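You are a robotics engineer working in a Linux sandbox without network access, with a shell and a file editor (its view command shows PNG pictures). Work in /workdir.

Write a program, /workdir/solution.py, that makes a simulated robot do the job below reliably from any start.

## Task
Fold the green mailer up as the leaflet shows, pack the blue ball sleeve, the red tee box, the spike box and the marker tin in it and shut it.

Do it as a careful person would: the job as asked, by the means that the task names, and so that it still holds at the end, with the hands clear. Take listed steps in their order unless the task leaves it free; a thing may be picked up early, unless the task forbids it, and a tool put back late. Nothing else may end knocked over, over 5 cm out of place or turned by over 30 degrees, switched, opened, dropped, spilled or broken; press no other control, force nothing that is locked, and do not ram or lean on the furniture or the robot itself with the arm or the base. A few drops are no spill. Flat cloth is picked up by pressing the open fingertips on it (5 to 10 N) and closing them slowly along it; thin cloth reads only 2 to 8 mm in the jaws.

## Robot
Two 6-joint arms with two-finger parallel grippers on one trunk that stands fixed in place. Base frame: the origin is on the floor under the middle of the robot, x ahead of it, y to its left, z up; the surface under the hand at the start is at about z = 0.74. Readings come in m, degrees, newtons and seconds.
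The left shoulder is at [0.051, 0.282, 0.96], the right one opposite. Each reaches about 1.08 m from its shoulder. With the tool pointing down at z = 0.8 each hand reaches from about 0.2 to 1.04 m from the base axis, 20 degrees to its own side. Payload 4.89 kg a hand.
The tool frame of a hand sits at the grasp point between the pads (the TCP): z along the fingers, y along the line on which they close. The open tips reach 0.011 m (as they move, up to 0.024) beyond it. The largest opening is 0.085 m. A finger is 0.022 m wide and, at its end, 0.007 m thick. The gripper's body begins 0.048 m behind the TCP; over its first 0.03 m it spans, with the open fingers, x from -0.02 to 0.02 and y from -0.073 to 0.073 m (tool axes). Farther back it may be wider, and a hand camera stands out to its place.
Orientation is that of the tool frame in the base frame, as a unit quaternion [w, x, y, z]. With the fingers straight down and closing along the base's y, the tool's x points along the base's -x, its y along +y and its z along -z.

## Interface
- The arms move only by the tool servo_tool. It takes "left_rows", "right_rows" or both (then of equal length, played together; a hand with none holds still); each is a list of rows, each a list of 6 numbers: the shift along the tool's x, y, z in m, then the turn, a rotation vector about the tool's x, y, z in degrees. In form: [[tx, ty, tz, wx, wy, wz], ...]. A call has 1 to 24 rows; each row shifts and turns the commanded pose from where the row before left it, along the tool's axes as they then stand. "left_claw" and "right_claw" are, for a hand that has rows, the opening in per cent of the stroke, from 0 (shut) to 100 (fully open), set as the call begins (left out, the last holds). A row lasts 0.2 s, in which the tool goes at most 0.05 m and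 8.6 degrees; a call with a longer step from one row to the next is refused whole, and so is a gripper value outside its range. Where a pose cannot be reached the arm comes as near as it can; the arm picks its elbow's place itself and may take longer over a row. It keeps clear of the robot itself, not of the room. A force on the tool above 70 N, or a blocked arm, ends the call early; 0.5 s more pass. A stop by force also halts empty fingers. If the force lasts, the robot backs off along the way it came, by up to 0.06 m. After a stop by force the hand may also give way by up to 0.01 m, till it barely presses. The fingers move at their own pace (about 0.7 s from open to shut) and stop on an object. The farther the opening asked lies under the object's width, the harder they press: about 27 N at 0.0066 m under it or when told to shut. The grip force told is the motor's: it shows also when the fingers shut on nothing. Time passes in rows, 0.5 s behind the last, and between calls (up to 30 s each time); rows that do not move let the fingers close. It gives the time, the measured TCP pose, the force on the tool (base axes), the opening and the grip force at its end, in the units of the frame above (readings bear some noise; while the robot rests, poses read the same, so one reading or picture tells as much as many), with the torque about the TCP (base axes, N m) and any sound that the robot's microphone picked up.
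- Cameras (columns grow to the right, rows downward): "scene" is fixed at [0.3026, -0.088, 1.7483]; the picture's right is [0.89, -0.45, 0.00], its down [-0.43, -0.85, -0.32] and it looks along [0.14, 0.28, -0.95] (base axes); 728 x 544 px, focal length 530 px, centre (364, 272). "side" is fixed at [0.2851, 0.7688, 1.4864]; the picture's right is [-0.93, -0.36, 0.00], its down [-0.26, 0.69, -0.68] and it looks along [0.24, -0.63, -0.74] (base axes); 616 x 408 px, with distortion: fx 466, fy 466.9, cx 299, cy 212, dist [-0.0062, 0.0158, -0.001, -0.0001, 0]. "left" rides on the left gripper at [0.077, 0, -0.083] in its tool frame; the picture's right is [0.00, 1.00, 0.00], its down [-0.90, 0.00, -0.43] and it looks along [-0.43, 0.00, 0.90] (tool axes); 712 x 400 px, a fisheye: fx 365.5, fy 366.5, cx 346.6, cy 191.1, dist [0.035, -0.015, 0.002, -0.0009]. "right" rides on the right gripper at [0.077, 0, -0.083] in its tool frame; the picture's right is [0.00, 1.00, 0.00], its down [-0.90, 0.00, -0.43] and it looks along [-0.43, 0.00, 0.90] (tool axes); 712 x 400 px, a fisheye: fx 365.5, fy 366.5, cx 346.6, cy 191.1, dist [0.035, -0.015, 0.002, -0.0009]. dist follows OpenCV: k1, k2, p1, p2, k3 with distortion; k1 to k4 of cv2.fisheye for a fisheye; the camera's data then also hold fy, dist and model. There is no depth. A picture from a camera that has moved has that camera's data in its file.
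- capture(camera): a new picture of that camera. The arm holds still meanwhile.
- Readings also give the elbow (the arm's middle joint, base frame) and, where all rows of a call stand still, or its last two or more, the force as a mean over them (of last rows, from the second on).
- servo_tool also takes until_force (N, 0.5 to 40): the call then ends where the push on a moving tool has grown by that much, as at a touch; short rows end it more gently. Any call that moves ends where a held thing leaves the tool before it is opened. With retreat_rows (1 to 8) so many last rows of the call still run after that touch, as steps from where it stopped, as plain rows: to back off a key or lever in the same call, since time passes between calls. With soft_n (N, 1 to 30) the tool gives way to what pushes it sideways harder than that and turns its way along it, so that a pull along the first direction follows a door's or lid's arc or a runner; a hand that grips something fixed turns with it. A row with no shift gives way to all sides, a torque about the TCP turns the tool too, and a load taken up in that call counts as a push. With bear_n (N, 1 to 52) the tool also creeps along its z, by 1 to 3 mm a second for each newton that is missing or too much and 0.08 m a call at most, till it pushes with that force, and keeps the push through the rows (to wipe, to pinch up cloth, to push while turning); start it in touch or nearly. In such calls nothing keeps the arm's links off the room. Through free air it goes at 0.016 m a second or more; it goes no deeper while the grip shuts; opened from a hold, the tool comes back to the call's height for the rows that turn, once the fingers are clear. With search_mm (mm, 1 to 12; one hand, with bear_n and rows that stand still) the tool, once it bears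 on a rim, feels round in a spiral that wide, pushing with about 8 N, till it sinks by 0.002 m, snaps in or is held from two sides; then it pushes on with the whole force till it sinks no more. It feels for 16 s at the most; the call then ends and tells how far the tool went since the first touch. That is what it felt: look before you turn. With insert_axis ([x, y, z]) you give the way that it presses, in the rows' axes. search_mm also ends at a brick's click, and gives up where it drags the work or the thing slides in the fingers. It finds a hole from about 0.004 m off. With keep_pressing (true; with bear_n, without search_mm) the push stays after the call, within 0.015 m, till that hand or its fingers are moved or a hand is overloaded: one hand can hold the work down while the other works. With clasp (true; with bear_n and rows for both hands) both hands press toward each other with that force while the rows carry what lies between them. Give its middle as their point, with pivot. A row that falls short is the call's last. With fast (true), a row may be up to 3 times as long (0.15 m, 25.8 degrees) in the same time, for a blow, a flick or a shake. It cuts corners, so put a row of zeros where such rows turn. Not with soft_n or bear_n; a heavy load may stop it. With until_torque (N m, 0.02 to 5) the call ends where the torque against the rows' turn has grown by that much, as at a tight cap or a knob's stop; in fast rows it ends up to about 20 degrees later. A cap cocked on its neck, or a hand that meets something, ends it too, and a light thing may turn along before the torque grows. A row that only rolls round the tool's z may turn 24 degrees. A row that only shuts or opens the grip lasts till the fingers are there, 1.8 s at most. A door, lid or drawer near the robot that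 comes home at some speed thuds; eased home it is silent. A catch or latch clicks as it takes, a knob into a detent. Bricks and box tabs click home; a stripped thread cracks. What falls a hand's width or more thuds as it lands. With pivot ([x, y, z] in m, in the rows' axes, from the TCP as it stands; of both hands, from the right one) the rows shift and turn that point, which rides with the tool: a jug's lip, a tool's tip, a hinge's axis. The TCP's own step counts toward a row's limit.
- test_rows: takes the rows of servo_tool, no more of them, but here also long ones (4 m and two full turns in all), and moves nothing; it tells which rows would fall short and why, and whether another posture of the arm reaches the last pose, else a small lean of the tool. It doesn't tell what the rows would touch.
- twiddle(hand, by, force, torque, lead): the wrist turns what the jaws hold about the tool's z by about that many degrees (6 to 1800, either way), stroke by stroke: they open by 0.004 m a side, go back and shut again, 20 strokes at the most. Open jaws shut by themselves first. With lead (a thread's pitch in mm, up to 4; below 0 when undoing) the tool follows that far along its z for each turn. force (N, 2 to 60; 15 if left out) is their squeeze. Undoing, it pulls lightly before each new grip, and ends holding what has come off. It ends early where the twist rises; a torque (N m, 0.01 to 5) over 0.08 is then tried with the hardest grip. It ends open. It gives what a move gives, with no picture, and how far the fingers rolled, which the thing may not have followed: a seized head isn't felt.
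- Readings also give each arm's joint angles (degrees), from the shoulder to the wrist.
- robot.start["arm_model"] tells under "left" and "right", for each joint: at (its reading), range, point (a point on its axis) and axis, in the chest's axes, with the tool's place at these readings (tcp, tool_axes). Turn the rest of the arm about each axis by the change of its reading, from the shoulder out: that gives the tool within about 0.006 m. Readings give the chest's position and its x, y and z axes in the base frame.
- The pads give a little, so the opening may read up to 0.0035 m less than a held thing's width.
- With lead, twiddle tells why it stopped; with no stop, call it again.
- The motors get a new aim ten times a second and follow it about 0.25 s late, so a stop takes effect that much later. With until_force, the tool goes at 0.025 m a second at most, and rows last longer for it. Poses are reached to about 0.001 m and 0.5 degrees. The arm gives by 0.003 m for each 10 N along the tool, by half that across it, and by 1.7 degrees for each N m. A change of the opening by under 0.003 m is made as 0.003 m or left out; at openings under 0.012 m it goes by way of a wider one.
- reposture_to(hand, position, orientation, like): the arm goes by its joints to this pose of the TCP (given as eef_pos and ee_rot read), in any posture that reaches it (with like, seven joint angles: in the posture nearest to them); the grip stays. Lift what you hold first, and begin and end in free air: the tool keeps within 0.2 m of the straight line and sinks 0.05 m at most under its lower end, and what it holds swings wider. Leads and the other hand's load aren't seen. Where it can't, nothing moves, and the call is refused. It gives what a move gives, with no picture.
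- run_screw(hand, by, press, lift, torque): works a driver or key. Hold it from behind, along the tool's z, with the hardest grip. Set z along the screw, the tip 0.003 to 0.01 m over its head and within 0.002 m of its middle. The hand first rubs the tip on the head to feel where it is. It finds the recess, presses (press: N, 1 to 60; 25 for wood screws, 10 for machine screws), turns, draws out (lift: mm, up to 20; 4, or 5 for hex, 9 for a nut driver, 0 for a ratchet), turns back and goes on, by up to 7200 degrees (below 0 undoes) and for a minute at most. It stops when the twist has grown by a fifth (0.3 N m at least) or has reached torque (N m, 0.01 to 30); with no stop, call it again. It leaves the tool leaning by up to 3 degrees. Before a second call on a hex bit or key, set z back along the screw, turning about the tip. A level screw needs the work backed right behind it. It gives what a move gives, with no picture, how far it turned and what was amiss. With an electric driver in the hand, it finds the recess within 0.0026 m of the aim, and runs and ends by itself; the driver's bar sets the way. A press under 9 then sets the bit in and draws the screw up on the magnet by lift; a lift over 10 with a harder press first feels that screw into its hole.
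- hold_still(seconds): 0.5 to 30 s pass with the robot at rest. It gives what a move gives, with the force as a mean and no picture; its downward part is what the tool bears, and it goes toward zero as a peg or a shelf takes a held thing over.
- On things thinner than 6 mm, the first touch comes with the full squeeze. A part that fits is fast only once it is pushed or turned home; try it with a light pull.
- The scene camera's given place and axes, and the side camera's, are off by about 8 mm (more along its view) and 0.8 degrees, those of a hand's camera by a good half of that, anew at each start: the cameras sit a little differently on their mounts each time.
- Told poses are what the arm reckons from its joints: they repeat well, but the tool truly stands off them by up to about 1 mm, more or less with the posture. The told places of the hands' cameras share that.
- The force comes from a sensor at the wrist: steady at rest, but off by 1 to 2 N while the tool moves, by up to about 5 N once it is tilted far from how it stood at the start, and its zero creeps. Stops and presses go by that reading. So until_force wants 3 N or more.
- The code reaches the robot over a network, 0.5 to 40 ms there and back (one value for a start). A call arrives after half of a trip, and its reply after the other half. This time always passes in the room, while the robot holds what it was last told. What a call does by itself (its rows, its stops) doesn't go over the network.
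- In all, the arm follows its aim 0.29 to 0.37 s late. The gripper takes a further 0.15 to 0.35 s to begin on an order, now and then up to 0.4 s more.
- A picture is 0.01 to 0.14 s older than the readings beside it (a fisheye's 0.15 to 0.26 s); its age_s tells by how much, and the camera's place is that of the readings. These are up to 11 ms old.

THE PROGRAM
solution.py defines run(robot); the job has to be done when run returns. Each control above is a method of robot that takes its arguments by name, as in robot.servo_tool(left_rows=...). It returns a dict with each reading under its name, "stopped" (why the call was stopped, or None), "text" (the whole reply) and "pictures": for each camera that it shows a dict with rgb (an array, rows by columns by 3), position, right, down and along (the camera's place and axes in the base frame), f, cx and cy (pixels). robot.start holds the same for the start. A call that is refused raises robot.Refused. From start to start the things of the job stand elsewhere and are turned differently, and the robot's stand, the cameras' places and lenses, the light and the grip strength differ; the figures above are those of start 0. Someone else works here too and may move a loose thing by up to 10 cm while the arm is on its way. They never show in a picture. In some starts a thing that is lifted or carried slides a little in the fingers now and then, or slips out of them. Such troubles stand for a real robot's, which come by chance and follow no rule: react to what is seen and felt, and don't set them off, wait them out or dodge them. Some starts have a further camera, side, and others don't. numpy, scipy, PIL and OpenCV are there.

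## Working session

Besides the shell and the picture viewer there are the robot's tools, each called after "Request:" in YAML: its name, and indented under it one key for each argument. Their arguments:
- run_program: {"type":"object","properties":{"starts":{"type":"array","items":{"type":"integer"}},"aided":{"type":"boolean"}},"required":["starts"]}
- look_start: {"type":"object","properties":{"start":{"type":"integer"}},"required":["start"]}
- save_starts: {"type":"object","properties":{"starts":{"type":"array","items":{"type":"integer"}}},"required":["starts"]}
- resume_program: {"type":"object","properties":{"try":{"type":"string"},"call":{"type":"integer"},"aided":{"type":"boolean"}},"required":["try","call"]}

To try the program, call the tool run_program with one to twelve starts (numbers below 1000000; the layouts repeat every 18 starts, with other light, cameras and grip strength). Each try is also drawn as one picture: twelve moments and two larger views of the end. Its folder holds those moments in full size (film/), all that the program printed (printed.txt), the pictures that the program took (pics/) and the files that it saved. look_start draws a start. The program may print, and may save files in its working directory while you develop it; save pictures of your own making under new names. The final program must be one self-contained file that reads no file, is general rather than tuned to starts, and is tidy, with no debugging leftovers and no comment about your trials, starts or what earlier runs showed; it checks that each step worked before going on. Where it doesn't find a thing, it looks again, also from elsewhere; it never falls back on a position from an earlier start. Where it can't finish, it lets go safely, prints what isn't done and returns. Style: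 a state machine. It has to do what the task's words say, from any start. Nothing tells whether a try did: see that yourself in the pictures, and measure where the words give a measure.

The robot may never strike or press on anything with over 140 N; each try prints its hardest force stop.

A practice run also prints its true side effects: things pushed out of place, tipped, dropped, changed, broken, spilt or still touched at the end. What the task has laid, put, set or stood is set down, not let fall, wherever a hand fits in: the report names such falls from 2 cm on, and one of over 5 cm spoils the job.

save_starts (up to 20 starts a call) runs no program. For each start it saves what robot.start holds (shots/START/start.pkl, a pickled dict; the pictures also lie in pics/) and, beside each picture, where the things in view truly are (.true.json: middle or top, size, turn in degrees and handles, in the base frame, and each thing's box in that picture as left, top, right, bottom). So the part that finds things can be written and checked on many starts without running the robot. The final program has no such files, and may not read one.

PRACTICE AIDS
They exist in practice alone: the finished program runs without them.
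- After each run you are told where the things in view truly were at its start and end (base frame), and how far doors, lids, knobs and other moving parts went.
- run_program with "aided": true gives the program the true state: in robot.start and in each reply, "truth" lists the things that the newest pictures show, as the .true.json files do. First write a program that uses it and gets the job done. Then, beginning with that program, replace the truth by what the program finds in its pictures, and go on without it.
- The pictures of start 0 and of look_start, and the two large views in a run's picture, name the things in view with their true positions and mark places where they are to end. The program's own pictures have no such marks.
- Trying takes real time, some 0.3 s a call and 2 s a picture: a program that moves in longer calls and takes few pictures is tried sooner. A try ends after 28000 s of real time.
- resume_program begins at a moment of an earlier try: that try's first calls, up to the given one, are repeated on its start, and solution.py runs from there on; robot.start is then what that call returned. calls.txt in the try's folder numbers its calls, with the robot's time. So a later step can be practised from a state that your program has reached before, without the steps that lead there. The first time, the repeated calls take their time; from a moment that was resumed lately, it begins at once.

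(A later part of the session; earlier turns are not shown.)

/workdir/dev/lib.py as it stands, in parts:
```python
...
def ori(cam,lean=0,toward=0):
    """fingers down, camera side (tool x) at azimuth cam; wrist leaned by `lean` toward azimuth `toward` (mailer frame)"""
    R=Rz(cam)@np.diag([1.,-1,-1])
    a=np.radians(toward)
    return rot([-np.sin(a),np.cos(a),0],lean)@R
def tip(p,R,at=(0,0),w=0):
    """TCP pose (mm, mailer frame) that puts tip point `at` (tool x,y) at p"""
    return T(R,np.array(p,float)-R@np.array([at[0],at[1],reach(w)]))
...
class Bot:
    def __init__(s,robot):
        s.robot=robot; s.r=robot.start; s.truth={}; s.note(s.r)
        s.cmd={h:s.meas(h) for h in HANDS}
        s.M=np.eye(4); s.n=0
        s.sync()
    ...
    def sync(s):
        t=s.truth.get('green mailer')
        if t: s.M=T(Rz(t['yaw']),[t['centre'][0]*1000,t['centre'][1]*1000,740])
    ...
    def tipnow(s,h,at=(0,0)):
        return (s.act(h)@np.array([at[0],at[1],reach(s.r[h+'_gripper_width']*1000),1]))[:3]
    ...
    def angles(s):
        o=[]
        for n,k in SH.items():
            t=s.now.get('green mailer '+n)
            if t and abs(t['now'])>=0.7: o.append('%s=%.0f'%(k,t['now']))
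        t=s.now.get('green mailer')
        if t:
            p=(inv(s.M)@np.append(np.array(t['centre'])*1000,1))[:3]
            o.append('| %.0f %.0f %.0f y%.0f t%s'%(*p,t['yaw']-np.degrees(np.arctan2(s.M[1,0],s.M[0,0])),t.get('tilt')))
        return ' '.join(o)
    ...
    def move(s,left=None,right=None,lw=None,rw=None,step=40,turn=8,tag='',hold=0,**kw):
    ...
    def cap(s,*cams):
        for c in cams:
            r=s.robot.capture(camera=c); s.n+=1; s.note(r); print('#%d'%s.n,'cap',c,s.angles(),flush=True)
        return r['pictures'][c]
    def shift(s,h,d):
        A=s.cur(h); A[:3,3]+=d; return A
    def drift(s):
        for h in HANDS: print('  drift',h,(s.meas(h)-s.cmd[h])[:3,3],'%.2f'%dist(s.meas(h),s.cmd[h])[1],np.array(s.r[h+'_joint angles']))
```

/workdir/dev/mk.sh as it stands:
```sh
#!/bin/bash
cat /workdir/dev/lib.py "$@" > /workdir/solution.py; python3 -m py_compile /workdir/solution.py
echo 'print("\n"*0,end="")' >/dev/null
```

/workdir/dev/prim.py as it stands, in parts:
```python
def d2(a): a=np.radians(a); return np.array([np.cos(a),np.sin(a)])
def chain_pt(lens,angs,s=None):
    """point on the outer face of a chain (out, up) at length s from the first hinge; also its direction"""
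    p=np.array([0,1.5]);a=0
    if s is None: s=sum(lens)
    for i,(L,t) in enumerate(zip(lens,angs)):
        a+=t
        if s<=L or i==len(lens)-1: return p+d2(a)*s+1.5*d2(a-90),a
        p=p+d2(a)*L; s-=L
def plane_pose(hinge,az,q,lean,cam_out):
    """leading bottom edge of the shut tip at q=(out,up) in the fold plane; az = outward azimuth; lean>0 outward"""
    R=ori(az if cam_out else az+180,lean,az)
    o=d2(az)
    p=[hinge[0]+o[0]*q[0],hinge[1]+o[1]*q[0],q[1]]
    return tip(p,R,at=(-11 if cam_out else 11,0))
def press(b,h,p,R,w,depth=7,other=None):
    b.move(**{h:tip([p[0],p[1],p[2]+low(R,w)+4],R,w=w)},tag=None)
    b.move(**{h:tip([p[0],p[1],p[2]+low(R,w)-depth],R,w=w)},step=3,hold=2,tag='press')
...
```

Request:
run_program:
  starts: [4]
  aided: true

```text
start 4: the program ran to its end; ended at 32 s after 18 calls; force stops 0; side effects: prize box right inner is still touched; picture: runs/007_start4/film.png
truly, at the start (base frame, m): green mailer middle [0.429, 0.252, 0.741], turned -90.0 degrees; blue ball sleeve middle [0.549, -0.045, 0.772], turned -19.0 degrees; green mailer inside top [0.433, 0.252, 0.743], turned -90.0 degrees; red tee box middle [0.524, -0.119, 0.76], turned -19.0 degrees; spike box middle [0.457, -0.178, 0.762], turned -19.0 degrees; marker tin middle [0.543, -0.207, 0.759], turned -19.0 degrees; prize goods board middle [0.524, -0.119, 0.744], turned -19.0 degrees; green mailer back wall middle [0.519, 0.252, 0.741], turned to -0.0 degrees (shut 90.0, open 0.0); green mailer right back ear middle [0.518, 0.13, 0.741], turned to 0.0 degrees (shut 90.0, open 0.0); green mailer lid middle [0.608, 0.253, 0.741], turned to -0.0 degrees (shut 90.0, open 0.0); green mailer right lid wing middle [0.608, 0.138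, 0.741], turned to 0.0 degrees (shut 90.0, open 0.0); green mailer right outer wall middle [0.43, 0.118, 0.741], turned to -0.0 degrees (shut 90.0, open 0.0); green mailer right wall top middle [0.43, 0.081, 0.741], turned to 0.0 degrees (shut 90.0, open 0.0); green mailer left back ear middle [0.517, 0.375, 0.741], turned to 0.0 degrees (shut 90.0, open 0.0); green mailer tuck flap middle [0.692, 0.253, 0.741], turned to -0.0 degrees (shut 90.0, open 0.0); green mailer right inner wall middle [0.43, 0.044, 0.741], turned to 0.0 degrees (shut 90.0, open 0.0)
truly, at the end (base frame, m): green mailer middle [0.426, 0.252, 0.742], turned -89.0 degrees; blue ball sleeve middle [0.549, -0.045, 0.772], turned -19.0 degrees; green mailer inside top [0.43, 0.252, 0.743], turned -89.0 degrees; red tee box middle [0.524, -0.119, 0.76], turned -19.0 degrees; spike box middle [0.457, -0.178, 0.762], turned -19.0 degrees; marker tin middle [0.543, -0.207, 0.759], turned -19.0 degrees; green mailer right inner wall middle [0.43, 0.045, 0.741], turned to 0.5 degrees (shut 90.0, open 0.0); green mailer right wall top middle [0.429, 0.081, 0.741], turned to -0.3 degrees (shut 90.0, open 0.0); green mailer right outer wall middle [0.428, 0.118, 0.742], turned to -0.3 degrees (shut 90.0, open 0.0); green mailer right front ear middle [0.34, 0.128, 0.742], turned to -0.0 degrees (shut 90.0, open 0.0); green mailer right back ear middle [0.517, 0.131, 0.742], turned to -0.0 degrees (shut 90.0, open 0.0); green mailer tuck flap middle [0.69, 0.256, 0.742], turned to 1.1 degrees (shut 90.0, open 0.0); green mailer lid middle [0.605, 0.255, 0.742], turned to 0.0 degrees (shut 90.0, open 0.0); mailer leaflet middle [0.863, 0.317, 0.873], turned -69.0 degrees; green mailer left lid wing middle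 [0.603, 0.369, 0.742], turned to 0.0 degrees (shut 90.0, open 0.0); green mailer right lid wing middle [0.607, 0.141, 0.742], turned to 0.0 degrees (shut 90.0, open 0.0)
truly, parts that move: green mailer back wall turns from 90 (shut) to 0 (open) degrees: -0 at the start, -0 to -0 on the way, -0 at the end; green mailer right back ear turns from 90 (shut) to 0 (open) degrees: 0 at the start, 0 to 0 on the way, -0 at the end; green mailer lid turns from 90 (shut) to 0 (open) degrees: -0 at the start, -0 to 4.1 on the way, 0 at the end; green mailer right lid wing turns from 90 (shut) to 0 (open) degrees: 0 at the start, 0 to 0 on the way, 0 at the end; green mailer right outer wall turns from 90 (shut) to 0 (open) degrees: -0 at the start, -0.3 to -0 on the way, -0.3 at the end; green mailer right wall top turns from 90 (shut) to 0 (open) degrees: 0 at the start, -0.4 to 0 on the way, -0.3 at the end; green mailer left back ear turns from 90 (shut) to 0 (open) degrees: 0 at the start, 0 to 0 on the way, 0 at the end; green mailer tuck flap turns from 90 (shut) to 0 (open) degrees: -0 at the start, -0 to 1.1 on the way, 1.1 at the end
#1 go t3 L [-20.1 309.3  80.3] F[ 0.5  0.7 -0.5] w0 R [194.5  -0.   89.9] F[ 0.1  0.5 -0.2] w80 | 0 0 1 y-0 t0
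#3 press t7 R [194.9   1.2   4.8] F[ 2.6 -1.4 16.4] w82 | 0 0 2 y-0 t0
#5 table t10 L [-20.5 309.2  -0.3] F[0.7 0.2 2.6] w0 | 0 0 2 y-0 t0
#6 edge t12 L [-21.  303.6   1. ] F[-1.8  6.   0.3] w0 | 0 -1 2 y-0 t0
#7 z3 t13 L [-21.4 303.3   3. ] F[-2.5  7.3  0.5] w0 | 0 -1 2 y1 t0
[0.691, 0.255, 0.744] [0.661, 0.255, 0.743] [[0.713, 0.255, 0.744]] [0.551, 0.253, 0.742]
#8 z6 t14 L [-20.2 303.1   6.1] F[-0.8  4.7  0.4] w0 lid=1 | 0 -2 2 y1 t0
[0.691, 0.255, 0.746] [0.66, 0.255, 0.745] [[0.713, 0.255, 0.747]] [0.551, 0.254, 0.742]
#9 z10 t16 L [-20.6 302.7  10.1] F[-0.8  3.5  0.5] w0 lid=1 | 0 -2 2 y1 t0
[0.69, 0.255, 0.75] [0.66, 0.255, 0.748] [[0.712, 0.255, 0.751]] [0.551, 0.254, 0.743]
#10 z15 t17 L [-21.1 302.   15.6] F[-0.8  4.  -0.1] w0 lid=2 | 0 -2 2 y1 t0
[0.69, 0.256, 0.754] [0.66, 0.255, 0.752] [[0.712, 0.256, 0.756]] [0.55, 0.254, 0.744]
#11 z20 t19 L [-20.8 301.6  20.2] F[-0.9  3.9 -0.6] w0 lid=3 | 0 -2 2 y1 t0
[0.689, 0.256, 0.758] [0.659, 0.255, 0.755] [[0.711, 0.256, 0.76]] [0.55, 0.254, 0.745]
#12 z25 t20 L [-20.9 301.   25. ] F[-0.5  3.5 -0.4] w0 lid=3 | 0 -2 2 y1 t0
[0.689, 0.256, 0.762] [0.659, 0.255, 0.758] [[0.711, 0.256, 0.765]] [0.55, 0.254, 0.745]
#13 z30 t22 L [-20.2 300.3  30.4] F[-0.2  3.7  0.2] w0 lid=4 tuck=1 | 0 -2 2 y1 t0
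[0.688, 0.256, 0.766] [0.659, 0.255, 0.761] [[0.71, 0.256, 0.77]] [0.55, 0.254, 0.746]
#14 z40 t23 L [-20.2 296.7  40. ] F[0.9 0.1 0.3] w0 tuck=1 | 0 -3 2 y1 t0
[0.689, 0.257, 0.742] [0.659, 0.256, 0.742] [[0.711, 0.257, 0.743]] [0.55, 0.254, 0.742]
#15 z50 t25 L [-19.9 294.5  49.6] F[ 0.6 -0.2 -0.6] w0 tuck=1 | 0 -3 2 y1 t0
[0.689, 0.257, 0.742] [0.659, 0.256, 0.742] [[0.711, 0.257, 0.743]] [0.55, 0.254, 0.742]
#16 z60 t27 L [-20.2 290.8  59.4] F[-0.2  0.1 -0.1] w0 tuck=1 | 0 -3 2 y1 t0
[0.689, 0.257, 0.742] [0.659, 0.256, 0.742] [[0.712, 0.257, 0.743]] [0.55, 0.254, 0.742]
#17 z80 t30 L [-19.7 283.3  79.6] F[ 1.  -0.1  0. ] w0 tuck=1 | 0 -3 2 y1 t0
[0.69, 0.256, 0.742] [0.659, 0.256, 0.742] [[0.712, 0.257, 0.743]] [0.55, 0.254, 0.742]
#18 z100 t32 L [-20.2 273.1  99.9] F[ 1.1 -0.1 -0.3] w0 tuck=1 | 0 -3 2 y1 t0
[0.69, 0.256, 0.742] [0.66, 0.256, 0.742] [[0.712, 0.257, 0.743]] [0.55, 0.254, 0.742]
```

```bash
cd /workdir/dev; cat >> prim.py <<'E'
def nick(b,h,hinge,az,L,cam_out,upto=62,over=2.5,more=1.5,lean=-5):
    """lift a single flat flap by its edge till its crease takes a set"""
    P=lambda q,l=lean:plane_pose(hinge,az,np.array(q,float),l,cam_out)
    b.move(**{h:[P([L+6,30]),P([L+6,4])]},tag=None)
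    b.move(**{h:P([L+6,-1.0])},step=2,hold=1,tag=None)
    b.move(**{h:[P([L+3,-0.2]),P([L-over,-0.2])]},step=2,hold=1,tag='edge')
    path=[]
    for a in np.linspace(0,upto,13)[1:]:
        r=L-over-more*a/upto
        path.append(P(np.array([0,1.5])+r*d2(a)+1.2*d2(a-90)))
    b.move(**{h:path},hold=0,tag='nick')
    q=np.array([0,1.5])+(L+8)*d2(upto-4)
    b.move(**{h:[P(q),P([L+10,q[1]])]},tag='free')
E
cat > e3.py <<'E'
def run(robot):
    b=Bot(robot)
    RR=ori(0,30,0)
    H=(-20,56.5);lens=(66.5,110,59)
    b.move(left=plane_pose(H,90,[235.5+6,80],0,False),right=tip([-10,160,90],ori(-45,35,-45)),lw=0,rw=0,tag='go')
    R2=ori(135,35,-45)
    R2=ori(-45,35,-45)
    press(b,'right',[-10,160,3],R2,0,10)
    nick(b,'left',(-20,233),90,59,False,upto=65)
    b.cap('left')
    RR=ori(0,10,0)
    b.move(right=[b.shift('right',[0,0,60]),tip([195,0,90],RR,w=80)],rw=80,tag='go')
    press(b,'right',[195,0,3],RR,80,9)
    def P(angs,s,lean):
        q,a=chain_pt(lens,angs,s); return plane_pose(H,90,q,lean,False)
    def E(angs,drop):
        q,a=chain_pt(lens,angs); return plane_pose(H,90,q+[0,-drop],0,False)
    b.move(left=[plane_pose(H,90,[240,6],0,False),E((0,0,25),20),E((0,0,30),22)],step=5,hold=1,tag='a')
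    b.move(left=[E((3,4,32),22),E((8,8,34),22),E((14,12,36),22)],step=10,hold=1,tag='b')
    b.move(left=[E((20,17,36),22),E((28,22,36),22)],step=10,hold=1,tag='c')
    b.cap('side')
    b.move(left=[P((40,28,34),212,0),P((55,30,33),208,0),P((70,30,33),200,10),P((85,30,30),190,20)],step=15,hold=1,tag='d')
    b.move(left=[P((95,25,0),160,25),P((105,15,0),110,30),P((115,0,0),60,30)],step=15,hold=1,tag='e')
    b.cap('side')
    b.move(left=[P((125,0,0),56,25),P((135,0,0),56,20)],step=5,hold=2,tag='f')
    b.cap('side')
    b.move(left=[P((120,0,0),56,30),P((100,0,0),56,45),P((80,0,0),60,55)],step=15,hold=2,tag='g')
    b.move(left=b.shift('left',[0,40,40]),tag='h')
    b.cap('side','scene')
    b.drift()
E
python3 - <<'E'
s=open('lib.py').read()
s=s.replace("""            if t and abs(t['now'])>=0.7: o.append('%s=%.0f'%(k,t['now']))""","""            if t and abs(t['now'])>=1.5: o.append('%s=%.0f'%(k,t['now']))
            if not t and k in s.watch: o.append(k+'?')""").replace("s.M=np.eye(4); s.n=0","s.M=np.eye(4); s.n=0; s.watch=[]")
open('lib.py','w').write(s)
E
./mk.sh prim.py e3.py
```

```text
(no output)
```

Request:
run_program:
  starts: [4]
  aided: true

```text
start 4: the program ran to its end; ended at 43 s after 25 calls; force stops 0; side effects: prize box right inner is still touched; picture: runs/008_start4/film.png
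truly, at the start (base frame, m): green mailer middle [0.429, 0.252, 0.741], turned -90.0 degrees; blue ball sleeve middle [0.549, -0.045, 0.772], turned -19.0 degrees; green mailer inside top [0.433, 0.252, 0.743], turned -90.0 degrees; red tee box middle [0.524, -0.119, 0.76], turned -19.0 degrees; spike box middle [0.457, -0.178, 0.762], turned -19.0 degrees; marker tin middle [0.543, -0.207, 0.759], turned -19.0 degrees; prize goods board middle [0.524, -0.119, 0.744], turned -19.0 degrees; green mailer back wall middle [0.519, 0.252, 0.741], turned to -0.0 degrees (shut 90.0, open 0.0); green mailer right back ear middle [0.518, 0.13, 0.741], turned to 0.0 degrees (shut 90.0, open 0.0); green mailer lid middle [0.608, 0.253, 0.741], turned to -0.0 degrees (shut 90.0, open 0.0); green mailer right lid wing middle [0.608, 0.138, 0.741], turned to 0.0 degrees (shut 90.0, open 0.0); green mailer right outer wall middle [0.43, 0.118, 0.741], turned to -0.0 degrees (shut 90.0, open 0.0); green mailer right wall top middle [0.43, 0.081, 0.741], turned to 0.0 degrees (shut 90.0, open 0.0); green mailer left back ear middle [0.517, 0.375, 0.741], turned to 0.0 degrees (shut 90.0, open 0.0); green mailer tuck flap middle [0.692, 0.253, 0.741], turned to -0.0 degrees (shut 90.0, open 0.0); green mailer right inner wall middle [0.43, 0.044, 0.741], turned to 0.0 degrees (shut 90.0, open 0.0)
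truly, at the end (base frame, m): green mailer middle [0.428, 0.252, 0.742], turned -89.0 degrees; blue ball sleeve middle [0.549, -0.045, 0.772], turned -19.0 degrees; green mailer inside top [0.432, 0.252, 0.743], turned -89.0 degrees; red tee box middle [0.524, -0.119, 0.76], turned -19.0 degrees; spike box middle [0.457, -0.178, 0.762], turned -19.0 degrees; marker tin middle [0.543, -0.207, 0.759], turned -19.0 degrees; green mailer right inner wall middle [0.429, 0.044, 0.741], turned to 0.3 degrees (shut 90.0, open 0.0); green mailer right wall top middle [0.429, 0.081, 0.741], turned to -0.2 degrees (shut 90.0, open 0.0); green mailer right outer wall middle [0.429, 0.118, 0.741], turned to -0.0 degrees (shut 90.0, open 0.0); green mailer lid middle [0.606, 0.254, 0.742], turned to 0.0 degrees (shut 90.0, open 0.0); green mailer back wall middle [0.518, 0.253, 0.742], turned to -0.0 degrees (shut 90.0, open 0.0); green mailer right back ear middle [0.517, 0.13, 0.742], turned to 0.1 degrees (shut 90.0, open 0.0); green mailer right front ear middle [0.34, 0.129, 0.742], turned to -0.0 degrees (shut 90.0, open 0.0); green mailer left lid wing middle [0.605, 0.368, 0.742], turned to 0.1 degrees (shut 90.0, open 0.0); green mailer left back ear middle [0.515, 0.375, 0.742], turned to 0.1 degrees (shut 90.0, open 0.0); green mailer tuck flap middle [0.691, 0.255, 0.743], turned to 2.0 degrees (shut 90.0, open 0.0)
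truly, parts that move: green mailer back wall turns from 90 (shut) to 0 (open) degrees: -0 at the start, -0 to -0 on the way, -0 at the end; green mailer right back ear turns from 90 (shut) to 0 (open) degrees: 0 at the start, 0 to 0.1 on the way, 0.1 at the end; green mailer lid turns from 90 (shut) to 0 (open) degrees: -0 at the start, -0 to -0 on the way, 0 at the end; green mailer right lid wing turns from 90 (shut) to 0 (open) degrees: 0 at the start, 0 to 0.1 on the way, 0.1 at the end; green mailer right outer wall turns from 90 (shut) to 0 (open) degrees: -0 at the start, -0 to -0 on the way, -0 at the end; green mailer right wall top turns from 90 (shut) to 0 (open) degrees: 0 at the start, -0.2 to 0 on the way, -0.2 at the end; green mailer left back ear turns from 90 (shut) to 0 (open) degrees: 0 at the start, 0 to 0.1 on the way, 0.1 at the end; green mailer tuck flap turns from 90 (shut) to 0 (open) degrees: -0 at the start, -0 to 2.1 on the way, 2 at the end
#1 go t3 L [-20.  308.7  79.4] F[0.6 0.1 0.5] w0 R [ -9.7 159.7  89.9] F[ 0.9  1.2 -1.8] w0 | 0 0 1 y-0 t0
#3 press t6 R [ -9.7 160.2   9.1] F[ 3.7 -1.2 14.2] w0 | 0 0 2 y-0 t0
#6 edge t11 L [-20.2 304.    1.2] F[-0.3 10.7  0.5] w0 | 0 -1 1 y-0 t0
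#7 nick t14 L [-19.1 268.   51.3] F[0.8 0.2 0.2] w0 tuck=2 | 0 -1 2 y-0 t0
#8 free t15 L [-19.1 312.3  60.4] F[ 0.4 -0.6  0.5] w0 tuck=2 | 0 -1 2 y-0 t0
#9 cap left tuck=2 | 0 -1 2 y-0 t0
#10 go t18 R [195.2   0.3  90.5] F[ 0.4  0.5 -0.8] w80 tuck=2 | 0 -1 2 y-0 t0
#12 press t21 R [195.4   0.9   4.4] F[ 2.7 -2.2 19.8] w82 tuck=2 | 0 -1 2 y-0 t0
#13 a t25 L [-19.5 295.4   7.2] F[0.3 1.  0.4] w0 tuck=2 | 0 -2 2 y1 t0
#14 b t28 L [-19.8 259.6  94.3] F[0.4 0.8 0.6] w0 tuck=2 | 0 -2 2 y1 t0
#15 c t31 L [-19.6 202.9 153.1] F[ 0.5 -0.1  0.4] w0 tuck=2 | 0 -2 2 y1 t0
#16 cap side tuck=2 | 0 -2 2 y1 t0
#17 d t35 L [-19.7  16.  172.3] F[-0.1  1.2  1. ] w0 | 0 -2 2 y1 t0
#18 e t37 L [-19.6  42.   51. ] F[0.6 0.7 1.7] w0 | 0 -2 2 y1 t0
#19 cap side | 0 -2 2 y1 t0
#20 f t40 L [-20.   28.1  38.2] F[0.5 0.1 1.3] w0 | 0 -2 2 y1 t0
#21 cap side | 0 -2 2 y1 t0
#22 g t42 L [-19.6  75.3  50.8] F[-1.4 -0.4  2.8] w0 | 0 -1 2 y1 t0
#23 h t43 L [-19.4 114.7  90.3] F[0.1 0.3 3. ] w0 tuck=2 | 0 -1 2 y1 t0
#24 cap side tuck=2 | 0 -1 2 y1 t0
#25 cap scene tuck=2 | 0 -1 2 y1 t0
  drift left [-0.1 -0.6 -0.9] 0.35 [ 1.2 45.7  0.  73.5 64.4 89.1  0.7]
  drift right [ 1.  -0.   7.7] 0.35 [ 35.8  34.2   0.  112.3 152.1  81.8 -53.8]
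```

```bash
cd /workdir/dev; cat > e4.py <<'E'
def run(robot):
    b=Bot(robot)
    H=(-20,233);L=59
    R2=ori(-45,35,-45)
    b.move(left=plane_pose(H,90,[L+6,80],0,False),right=tip([-10,160,90],R2),lw=0,rw=0,tag='go')
    press(b,'right',[-10,160,3],R2,0,12)
    for lean,over,more in ((-5,2.5,1.5),(-15,3,2),(0,3,4)):
        print('lean',lean,over,more)
        b.sync()
        P=lambda q,l=lean:plane_pose(H,90,np.array(q,float),l,False)
        b.move(left=[P([L+6,30]),P([L+6,4])],tag=None)
        b.move(left=P([L+6,-1.0]),step=2,hold=1,tag=None)
        b.move(left=[P([L+3,-0.6]),P([L-over,-0.6])],step=2,hold=2,tag='edge')
        for a in (5,10,15,20,26,32,40,48,56,64):
            r=L-over-more*a/64
            b.move(left=P(np.array([0,1.5])+r*d2(a)+1.2*d2(a-90)),step=3,hold=2,tag='a%d'%a)
            q=b.tipnow('left',(11,0))[1:]-[233,1.5]
            t=b.now.get('green mailer tuck flap')
            if t:
                print('      r %.1f  across %.1f'%(q@d2(t['now']),q@d2(t['now']+90)))
                if t['now']<a-8: break
        q=np.array([0,1.5])+(L+8)*d2(a-4)
        b.move(left=[P(q),P([L+10,q[1]])],tag='free')
        if b.now['green mailer tuck flap']['now']>6: break
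E
./mk.sh prim.py e4.py
```

```text
(no output)
```

Request:
run_program:
  starts: [4]
  aided: true

```text
start 4: the program ran to its end; ended at 40 s after 25 calls; force stops 0; side effects: prize box lid is still touched; picture: runs/009_start4/film.png
truly, at the start (base frame, m): green mailer middle [0.429, 0.252, 0.741], turned -90.0 degrees; blue ball sleeve middle [0.549, -0.045, 0.772], turned -19.0 degrees; green mailer inside top [0.433, 0.252, 0.743], turned -90.0 degrees; red tee box middle [0.524, -0.119, 0.76], turned -19.0 degrees; spike box middle [0.457, -0.178, 0.762], turned -19.0 degrees; marker tin middle [0.543, -0.207, 0.759], turned -19.0 degrees; prize goods board middle [0.524, -0.119, 0.744], turned -19.0 degrees; green mailer back wall middle [0.519, 0.252, 0.741], turned to -0.0 degrees (shut 90.0, open 0.0); green mailer right back ear middle [0.518, 0.13, 0.741], turned to 0.0 degrees (shut 90.0, open 0.0); green mailer lid middle [0.608, 0.253, 0.741], turned to -0.0 degrees (shut 90.0, open 0.0); green mailer right lid wing middle [0.608, 0.138, 0.741], turned to 0.0 degrees (shut 90.0, open 0.0); green mailer right outer wall middle [0.43, 0.118, 0.741], turned to -0.0 degrees (shut 90.0, open 0.0); green mailer right wall top middle [0.43, 0.081, 0.741], turned to 0.0 degrees (shut 90.0, open 0.0); green mailer left back ear middle [0.517, 0.375, 0.741], turned to 0.0 degrees (shut 90.0, open 0.0); green mailer tuck flap middle [0.692, 0.253, 0.741], turned to -0.0 degrees (shut 90.0, open 0.0); green mailer right inner wall middle [0.43, 0.044, 0.741], turned to 0.0 degrees (shut 90.0, open 0.0)
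truly, at the end (base frame, m): green mailer middle [0.427, 0.252, 0.742], turned -89.0 degrees; blue ball sleeve middle [0.549, -0.045, 0.772], turned -19.0 degrees; green mailer inside top [0.431, 0.252, 0.743], turned -89.0 degrees; red tee box middle [0.524, -0.119, 0.76], turned -19.0 degrees; spike box middle [0.457, -0.178, 0.762], turned -19.0 degrees; marker tin middle [0.543, -0.207, 0.759], turned -19.0 degrees; green mailer lid middle [0.606, 0.254, 0.741], turned to 0.0 degrees (shut 90.0, open 0.0); green mailer back wall middle [0.518, 0.253, 0.741], turned to -0.0 degrees (shut 90.0, open 0.0); green mailer tuck flap middle [0.687, 0.254, 0.756], turned to 29.8 degrees (shut 90.0, open 0.0); green mailer right lid wing middle [0.607, 0.139, 0.742], turned to 0.2 degrees (shut 90.0, open 0.0); green mailer left lid wing middle [0.605, 0.368, 0.742], turned to 0.2 degrees (shut 90.0, open 0.0); mailer leaflet middle [0.863, 0.317, 0.873], turned -69.0 degrees; green mailer right back ear middle [0.517, 0.13, 0.742], turned to 0.1 degrees (shut 90.0, open 0.0); green mailer left back ear middle [0.515, 0.375, 0.742], turned to 0.1 degrees (shut 90.0, open 0.0); green mailer right outer wall middle [0.429, 0.117, 0.742], turned to -0.0 degrees (shut 90.0, open 0.0); green mailer left outer wall middle [0.426, 0.386, 0.742], turned to 0.0 degrees (shut 90.0, open 0.0)
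truly, parts that move: green mailer back wall turns from 90 (shut) to 0 (open) degrees: -0 at the start, -0 to -0 on the way, -0 at the end; green mailer right back ear turns from 90 (shut) to 0 (open) degrees: 0 at the start, 0 to 0.1 on the way, 0.1 at the end; green mailer lid turns from 90 (shut) to 0 (open) degrees: -0 at the start, -0 to -0 on the way, 0 at the end; green mailer right lid wing turns from 90 (shut) to 0 (open) degrees: 0 at the start, 0 to 0.2 on the way, 0.2 at the end; green mailer right outer wall turns from 90 (shut) to 0 (open) degrees: -0 at the start, -0 to -0 on the way, -0 at the end; green mailer right wall top turns from 90 (shut) to 0 (open) degrees: 0 at the start, 0 to 0 on the way, 0 at the end; green mailer left back ear turns from 90 (shut) to 0 (open) degrees: 0 at the start, 0 to 0.1 on the way, 0.1 at the end; green mailer tuck flap turns from 90 (shut) to 0 (open) degrees: -0 at the start, -0 to 64.1 on the way, 29.8 at the end
#1 go t3 L [-20.  308.7  79.4] F[0.6 0.1 0.5] w0 R [ -9.7 159.7  89.9] F[ 0.9  1.2 -1.8] w0 | 0 0 1 y-0 t0
#3 press t6 R [ -9.6 160.4   9.1] F[ 4.1 -1.3 18.2] w0 | 0 0 2 y-0 t0
lean -5 2.5 1.5
#6 edge t12 L [-19.7 304.7   1.1] F[-0.6 12.1  1.5] w0 | 0 0 2 y-0 t0
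#7 a5 t14 L [-20.2 303.9   6.3] F[-0.3 10.8 -1.2] w0 tuck=5 | 0 -1 1 y-0 t0
      r 60.1  across -1.4
#8 a10 t15 L [-19.9 303.5  10.4] F[ 0.  10.7 -1.2] w0 tuck=9 | 0 -1 1 y-0 t0
      r 60.0  across -1.5
#9 a15 t16 L [-20.3 302.2  15. ] F[-0.2 11.2 -0.6] w0 tuck=14 | 0 -1 1 y-0 t0
      r 59.5  across -1.5
#10 a20 t18 L [-19.6 296.8  19.6] F[ 1.  -0.4  0.4] w0 tuck=2 | 0 -1 2 y-0 t0
      r 53.5  across 15.1
#11 free t19 L [-19.7 312.9  20.3] F[ 0.8 -0.   0. ] w0 tuck=2 | 0 -1 2 y-0 t0
lean -15 3 2
#14 edge t24 L [-20.5 304.7   3.1] F[-0.7 13.3  0.9] w0 tuck=2 | 0 0 2 y1 t0
#15 a5 t25 L [-20.5 304.    8.8] F[-0.9 13.3 -0.6] w0 tuck=8 | 0 0 1 y1 t0
      r 60.4  across -4.0
#16 a10 t26 L [-20.3 303.3  13.1] F[-0.7 13.1  0.5] w0 tuck=12 | 0 0 1 y1 t0
      r 60.2  across -4.0
#17 a15 t28 L [-20.3 302.3  17.7] F[-1.  12.3 -0.4] w0 tuck=16 | 0 0 1 y1 t0
      r 60.1  across -3.9
#18 a20 t29 L [-20.2 301.1  21.7] F[-0.8 11.9  0.2] w0 tuck=20 | 0 -1 1 y1 t0
      r 59.9  across -3.9
#19 a26 t31 L [-20.2 298.4  27.7] F[ 0.1 12.   1.5] w0 tuck=26 | 0 -1 2 y1 t0
      r 59.4  across -3.7
#20 a32 t32 L [-20.1 295.4  33. ] F[-0.1 10.4  1.5] w0 tuck=32 | 0 -1 2 y1 t0
      r 59.0  across -3.7
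#21 a40 t34 L [-20.3 290.6  40.2] F[0.7 9.9 2.8] w0 tuck=40 | 0 -1 2 y1 t0
      r 59.0  across -3.4
#22 a48 t36 L [-20.3 284.6  46.6] F[-0.4  9.   4.4] w0 tuck=49 | 0 -1 2 y1 t0
      r 58.7  across -3.1
#23 a56 t37 L [-19.9 279.   51.2] F[-0.6  8.4  6.6] w0 tuck=56 | 0 -1 2 y1 t0
      r 58.5  across -2.9
#24 a64 t39 L [-19.8 271.6  55. ] F[0.9 6.7 6. ] w0 tuck=64 | 0 -1 2 y1 t0
      r 57.7  across -3.1
#25 free t40 L [-19.7 312.6  61.6] F[ 1.4 -0.3  0.3] w0 tuck=30 | 0 -1 2 y1 t0
```

```bash
cd /workdir/dev; cat >> prim.py <<'E'
def lift_edge(b,h,hinge,az,L,cam_out,upto,lean0,lean1,over=2.5,more=1.5,tag='lift',first=False,free=True):
    P=lambda q,l:plane_pose(hinge,az,np.array(q,float),l,cam_out)
    if first: b.move(**{h:P([L+7,40],lean0)},tag=None)
    b.move(**{h:[P([L+7,4],lean0)]},tag=None)
    path=[P([L+6,1.5],lean0),P([L+5,-0.6],lean0),P([L+3,-0.6],lean0),P([L+1,-0.6],lean0),P([L-1,-0.6],lean0),P([L-over,-0.6],lean0),P([L-over,-0.6],lean0)]
    b.move(**{h:path},step=3,hold=0,tag='edge')
    path=[]
    for a in np.linspace(0,upto,int(upto/4)+1)[1:]:
        r=L-over-more*a/upto
        path.append(P(np.array([0,1.5])+r*d2(a)+2.1*d2(a-90),lean0+(lean1-lean0)*a/upto))
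    b.move(**{h:path},hold=0,tag=tag)
    if free:
        q=np.array([0,1.5])+(L+8)*d2(upto-4)
        b.move(**{h:[P(q,lean1),P([L+8,q[1]],lean1)]},tag='free')
E
python3 - <<'E'
s=open('e3.py').read()
s=s.replace("""    nick(b,'left',(-20,233),90,59,False,upto=65)
    b.cap('left')
""","""    lift_edge(b,'left',(-20,233),90,60,False,24,-20,-20,first=True)
    lift_edge(b,'left',(-20,233),90,60,False,56,-10,-10)
""").replace("press(b,'right',[-10,160,3],R2,0,10)","press(b,'right',[-10,160,3],R2,0,12)")
s=s.replace("E((0,0,25),20),E((0,0,30),22)","E((0,0,22),17),E((0,0,26),18)").replace("E((3,4,32),22),E((8,8,34),22),E((14,12,36),22)","E((3,3,28),18),E((8,7,30),18),E((14,11,32),18)").replace("E((20,17,36),22),E((28,22,36),22)","E((20,15,33),20),E((28,20,34),22)")
open('e3.py','w').write(s)
E
./mk.sh prim.py e3.py
```

```text
(no output)
```

Request:
run_program:
  starts: [4]
  aided: true

```text
start 4: the program ran to its end; ended at 50 s after 28 calls; force stops 0; side effects: prize box lid is still touched; prize box right inner is still touched; picture: runs/010_start4/film.png
truly, at the start (base frame, m): green mailer middle [0.429, 0.252, 0.741], turned -90.0 degrees; blue ball sleeve middle [0.549, -0.045, 0.772], turned -19.0 degrees; green mailer inside top [0.433, 0.252, 0.743], turned -90.0 degrees; red tee box middle [0.524, -0.119, 0.76], turned -19.0 degrees; spike box middle [0.457, -0.178, 0.762], turned -19.0 degrees; marker tin middle [0.543, -0.207, 0.759], turned -19.0 degrees; prize goods board middle [0.524, -0.119, 0.744], turned -19.0 degrees; green mailer back wall middle [0.519, 0.252, 0.741], turned to -0.0 degrees (shut 90.0, open 0.0); green mailer right back ear middle [0.518, 0.13, 0.741], turned to 0.0 degrees (shut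 90.0, open 0.0); green mailer lid middle [0.608, 0.253, 0.741], turned to -0.0 degrees (shut 90.0, open 0.0); green mailer right lid wing middle [0.608, 0.138, 0.741], turned to 0.0 degrees (shut 90.0, open 0.0); green mailer right outer wall middle [0.43, 0.118, 0.741], turned to -0.0 degrees (shut 90.0, open 0.0); green mailer right wall top middle [0.43, 0.081, 0.741], turned to 0.0 degrees (shut 90.0, open 0.0); green mailer left back ear middle [0.517, 0.375, 0.741], turned to 0.0 degrees (shut 90.0, open 0.0); green mailer tuck flap middle [0.692, 0.253, 0.741], turned to -0.0 degrees (shut 90.0, open 0.0); green mailer right inner wall middle [0.43, 0.044, 0.741], turned to 0.0 degrees (shut 90.0, open 0.0)
truly, at the end (base frame, m): green mailer middle [0.427, 0.252, 0.742], turned -89.0 degrees; blue ball sleeve middle [0.549, -0.045, 0.772], turned -19.0 degrees; green mailer inside top [0.431, 0.252, 0.743], turned -89.0 degrees; red tee box middle [0.524, -0.119, 0.76], turned -19.0 degrees; spike box middle [0.457, -0.178, 0.762], turned -19.0 degrees; marker tin middle [0.543, -0.207, 0.759], turned -19.0 degrees; green mailer right inner wall middle [0.43, 0.044, 0.741], turned to 0.5 degrees (shut 90.0, open 0.0); green mailer right wall top middle [0.429, 0.081, 0.741], turned to -0.5 degrees (shut 90.0, open 0.0); green mailer lid middle [0.54, 0.253, 0.81], turned to 86.8 degrees (shut 90.0, open 0.0); green mailer right outer wall middle [0.429, 0.117, 0.742], turned to -0.0 degrees (shut 90.0, open 0.0); green mailer tuck flap middle [0.515, 0.253, 0.889], turned to 25.5 degrees (shut 90.0, open 0.0); green mailer left lid wing middle [0.543, 0.367, 0.811], turned to -8.5 degrees (shut 90.0, open 0.0); green mailer back wall middle [0.517, 0.253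, 0.749], turned to 12.4 degrees (shut 90.0, open 0.0); green mailer right back ear middle [0.517, 0.13, 0.748], turned to 0.1 degrees (shut 90.0, open 0.0); green mailer right front ear middle [0.34, 0.128, 0.742], turned to 0.2 degrees (shut 90.0, open 0.0); green mailer right lid wing middle [0.545, 0.139, 0.811], turned to -8.5 degrees (shut 90.0, open 0.0)
truly, parts that move: green mailer back wall turns from 90 (shut) to 0 (open) degrees: -0 at the start, -0 to 51.3 on the way, 12.4 at the end; green mailer right back ear turns from 90 (shut) to 0 (open) degrees: 0 at the start, 0 to 0.1 on the way, 0.1 at the end; green mailer lid turns from 90 (shut) to 0 (open) degrees: -0 at the start, -0 to 145.1 on the way, 86.8 at the end; green mailer right lid wing turns from 90 (shut) to 0 (open) degrees: 0 at the start, -21.9 to 0.1 on the way, -8.5 at the end; green mailer right outer wall turns from 90 (shut) to 0 (open) degrees: -0 at the start, -0 to 0.1 on the way, -0 at the end; green mailer right wall top turns from 90 (shut) to 0 (open) degrees: 0 at the start, -0.5 to 0 on the way, -0.5 at the end; green mailer left back ear turns from 90 (shut) to 0 (open) degrees: 0 at the start, 0 to 0.1 on the way, 0.1 at the end; green mailer tuck flap turns from 90 (shut) to 0 (open) degrees: -0 at the start, -0 to 57 on the way, 25.5 at the end
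#1 go t3 L [-20.  308.7  79.4] F[0.6 0.1 0.5] w0 R [ -9.7 159.7  89.9] F[ 0.9  1.2 -1.8] w0 | 0 0 1 y-0 t0
#3 press t6 R [ -9.6 160.4   9.1] F[ 4.1 -1.3 18.2] w0 | 0 0 2 y-0 t0
#6 edge t11 L [-20.  304.5   4. ] F[ 0.  11.1 -0.1] w0 | 0 0 2 y-0 t0
#7 lift t13 L [-20.6 299.1  27.3] F[-0.4 11.2  1. ] w0 tuck=23 | 0 -1 2 y-0 t0
#8 free t14 L [-19.9 311.1  27.6] F[ 1.2 -1.3 -0.2] w0 tuck=5 | 0 -1 2 y-0 t0
#10 edge t18 L [-19.6 304.6   1.8] F[ 2.6 10.   1.8] w0 tuck=5 | 0 -1 2 y-0 t0
#11 lift t21 L [-19.5 278.   48.2] F[2.1 4.2 0.5] w0 tuck=57 | 0 -1 2 y-0 t0
#12 free t22 L [-19.5 311.   55.9] F[ 0.5 -1.3 -0.5] w0 tuck=25 | 0 -1 2 y-0 t0
#13 go t25 R [194.7   0.4  90.5] F[-0.4  0.5 -0.3] w80 tuck=25 | 0 -1 2 y-0 t0
#15 press t29 R [194.7   1.    4.5] F[-0.6 -1.4 18.5] w82 tuck=25 | 0 -1 2 y-0 t0
#16 a t32 L [-20.  298.4   6.4] F[0.2 1.3 0.2] w0 tuck=26 | 0 -1 2 y-0 t0
#17 b t35 L [-19.4 265.6  93.5] F[ 0.7  1.  -0.1] w0 lid=11 tuck=35 | 0 -1 2 y-0 t0
#18 c t38 L [-19.7 209.9 148.9] F[-0.2  2.6  0.4] w0 lid=15 tuck=46 | 0 -1 2 y1 t0
#19 cap side lid=15 tuck=46 | 0 -1 2 y1 t0
#20 d t42 L [-19.9  15.6 171.7] F[-0.1  1.   2.2] w0 B=51 lid=65 tuck=36 | 0 -2 2 y1 t0
#21 e t45 L [-20.   43.8  56.1] F[-0.4  0.  24.3] w0 B=15 lid=140 tuck=26 wL=-7 wR=-7 | 0 -2 1 y1 t0
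#22 cap side B=15 lid=140 tuck=26 wL=-7 wR=-7 | 0 -2 1 y1 t0
#23 f t47 L [-19.8  27.7  44.9] F[-1.  -6.5 27.6] w0 B=33 lid=145 tuck=26 wL=-22 wR=-22 | 0 -2 1 y1 t0
#24 cap side B=33 lid=145 tuck=26 wL=-22 wR=-22 | 0 -2 1 y1 t0
#25 g t49 L [-20.   75.   50.4] F[-1.7  1.   4.7] w0 B=8 lid=136 tuck=26 wL=-10 | 0 -2 1 y1 t0
#26 h t50 L [-20.2 114.3  90. ] F[-0.3  0.2  3.4] w0 B=12 lid=87 tuck=26 wL=-8 wR=-8 | 0 -2 2 y1 t0
#27 cap side B=12 lid=87 tuck=26 wL=-8 wR=-8 | 0 -2 2 y1 t0
#28 cap scene B=12 lid=87 tuck=26 wL=-8 wR=-8 | 0 -2 2 y1 t0
  drift left [-0.5  0.1 -1.3] 0.24 [ 1.2 45.8  0.  73.5 64.4 89.2  0.8]
  drift right [0.8 0.4 7.6] 0.18 [ 35.8  34.2   0.  112.5 152.5  81.7 -53.7]
```

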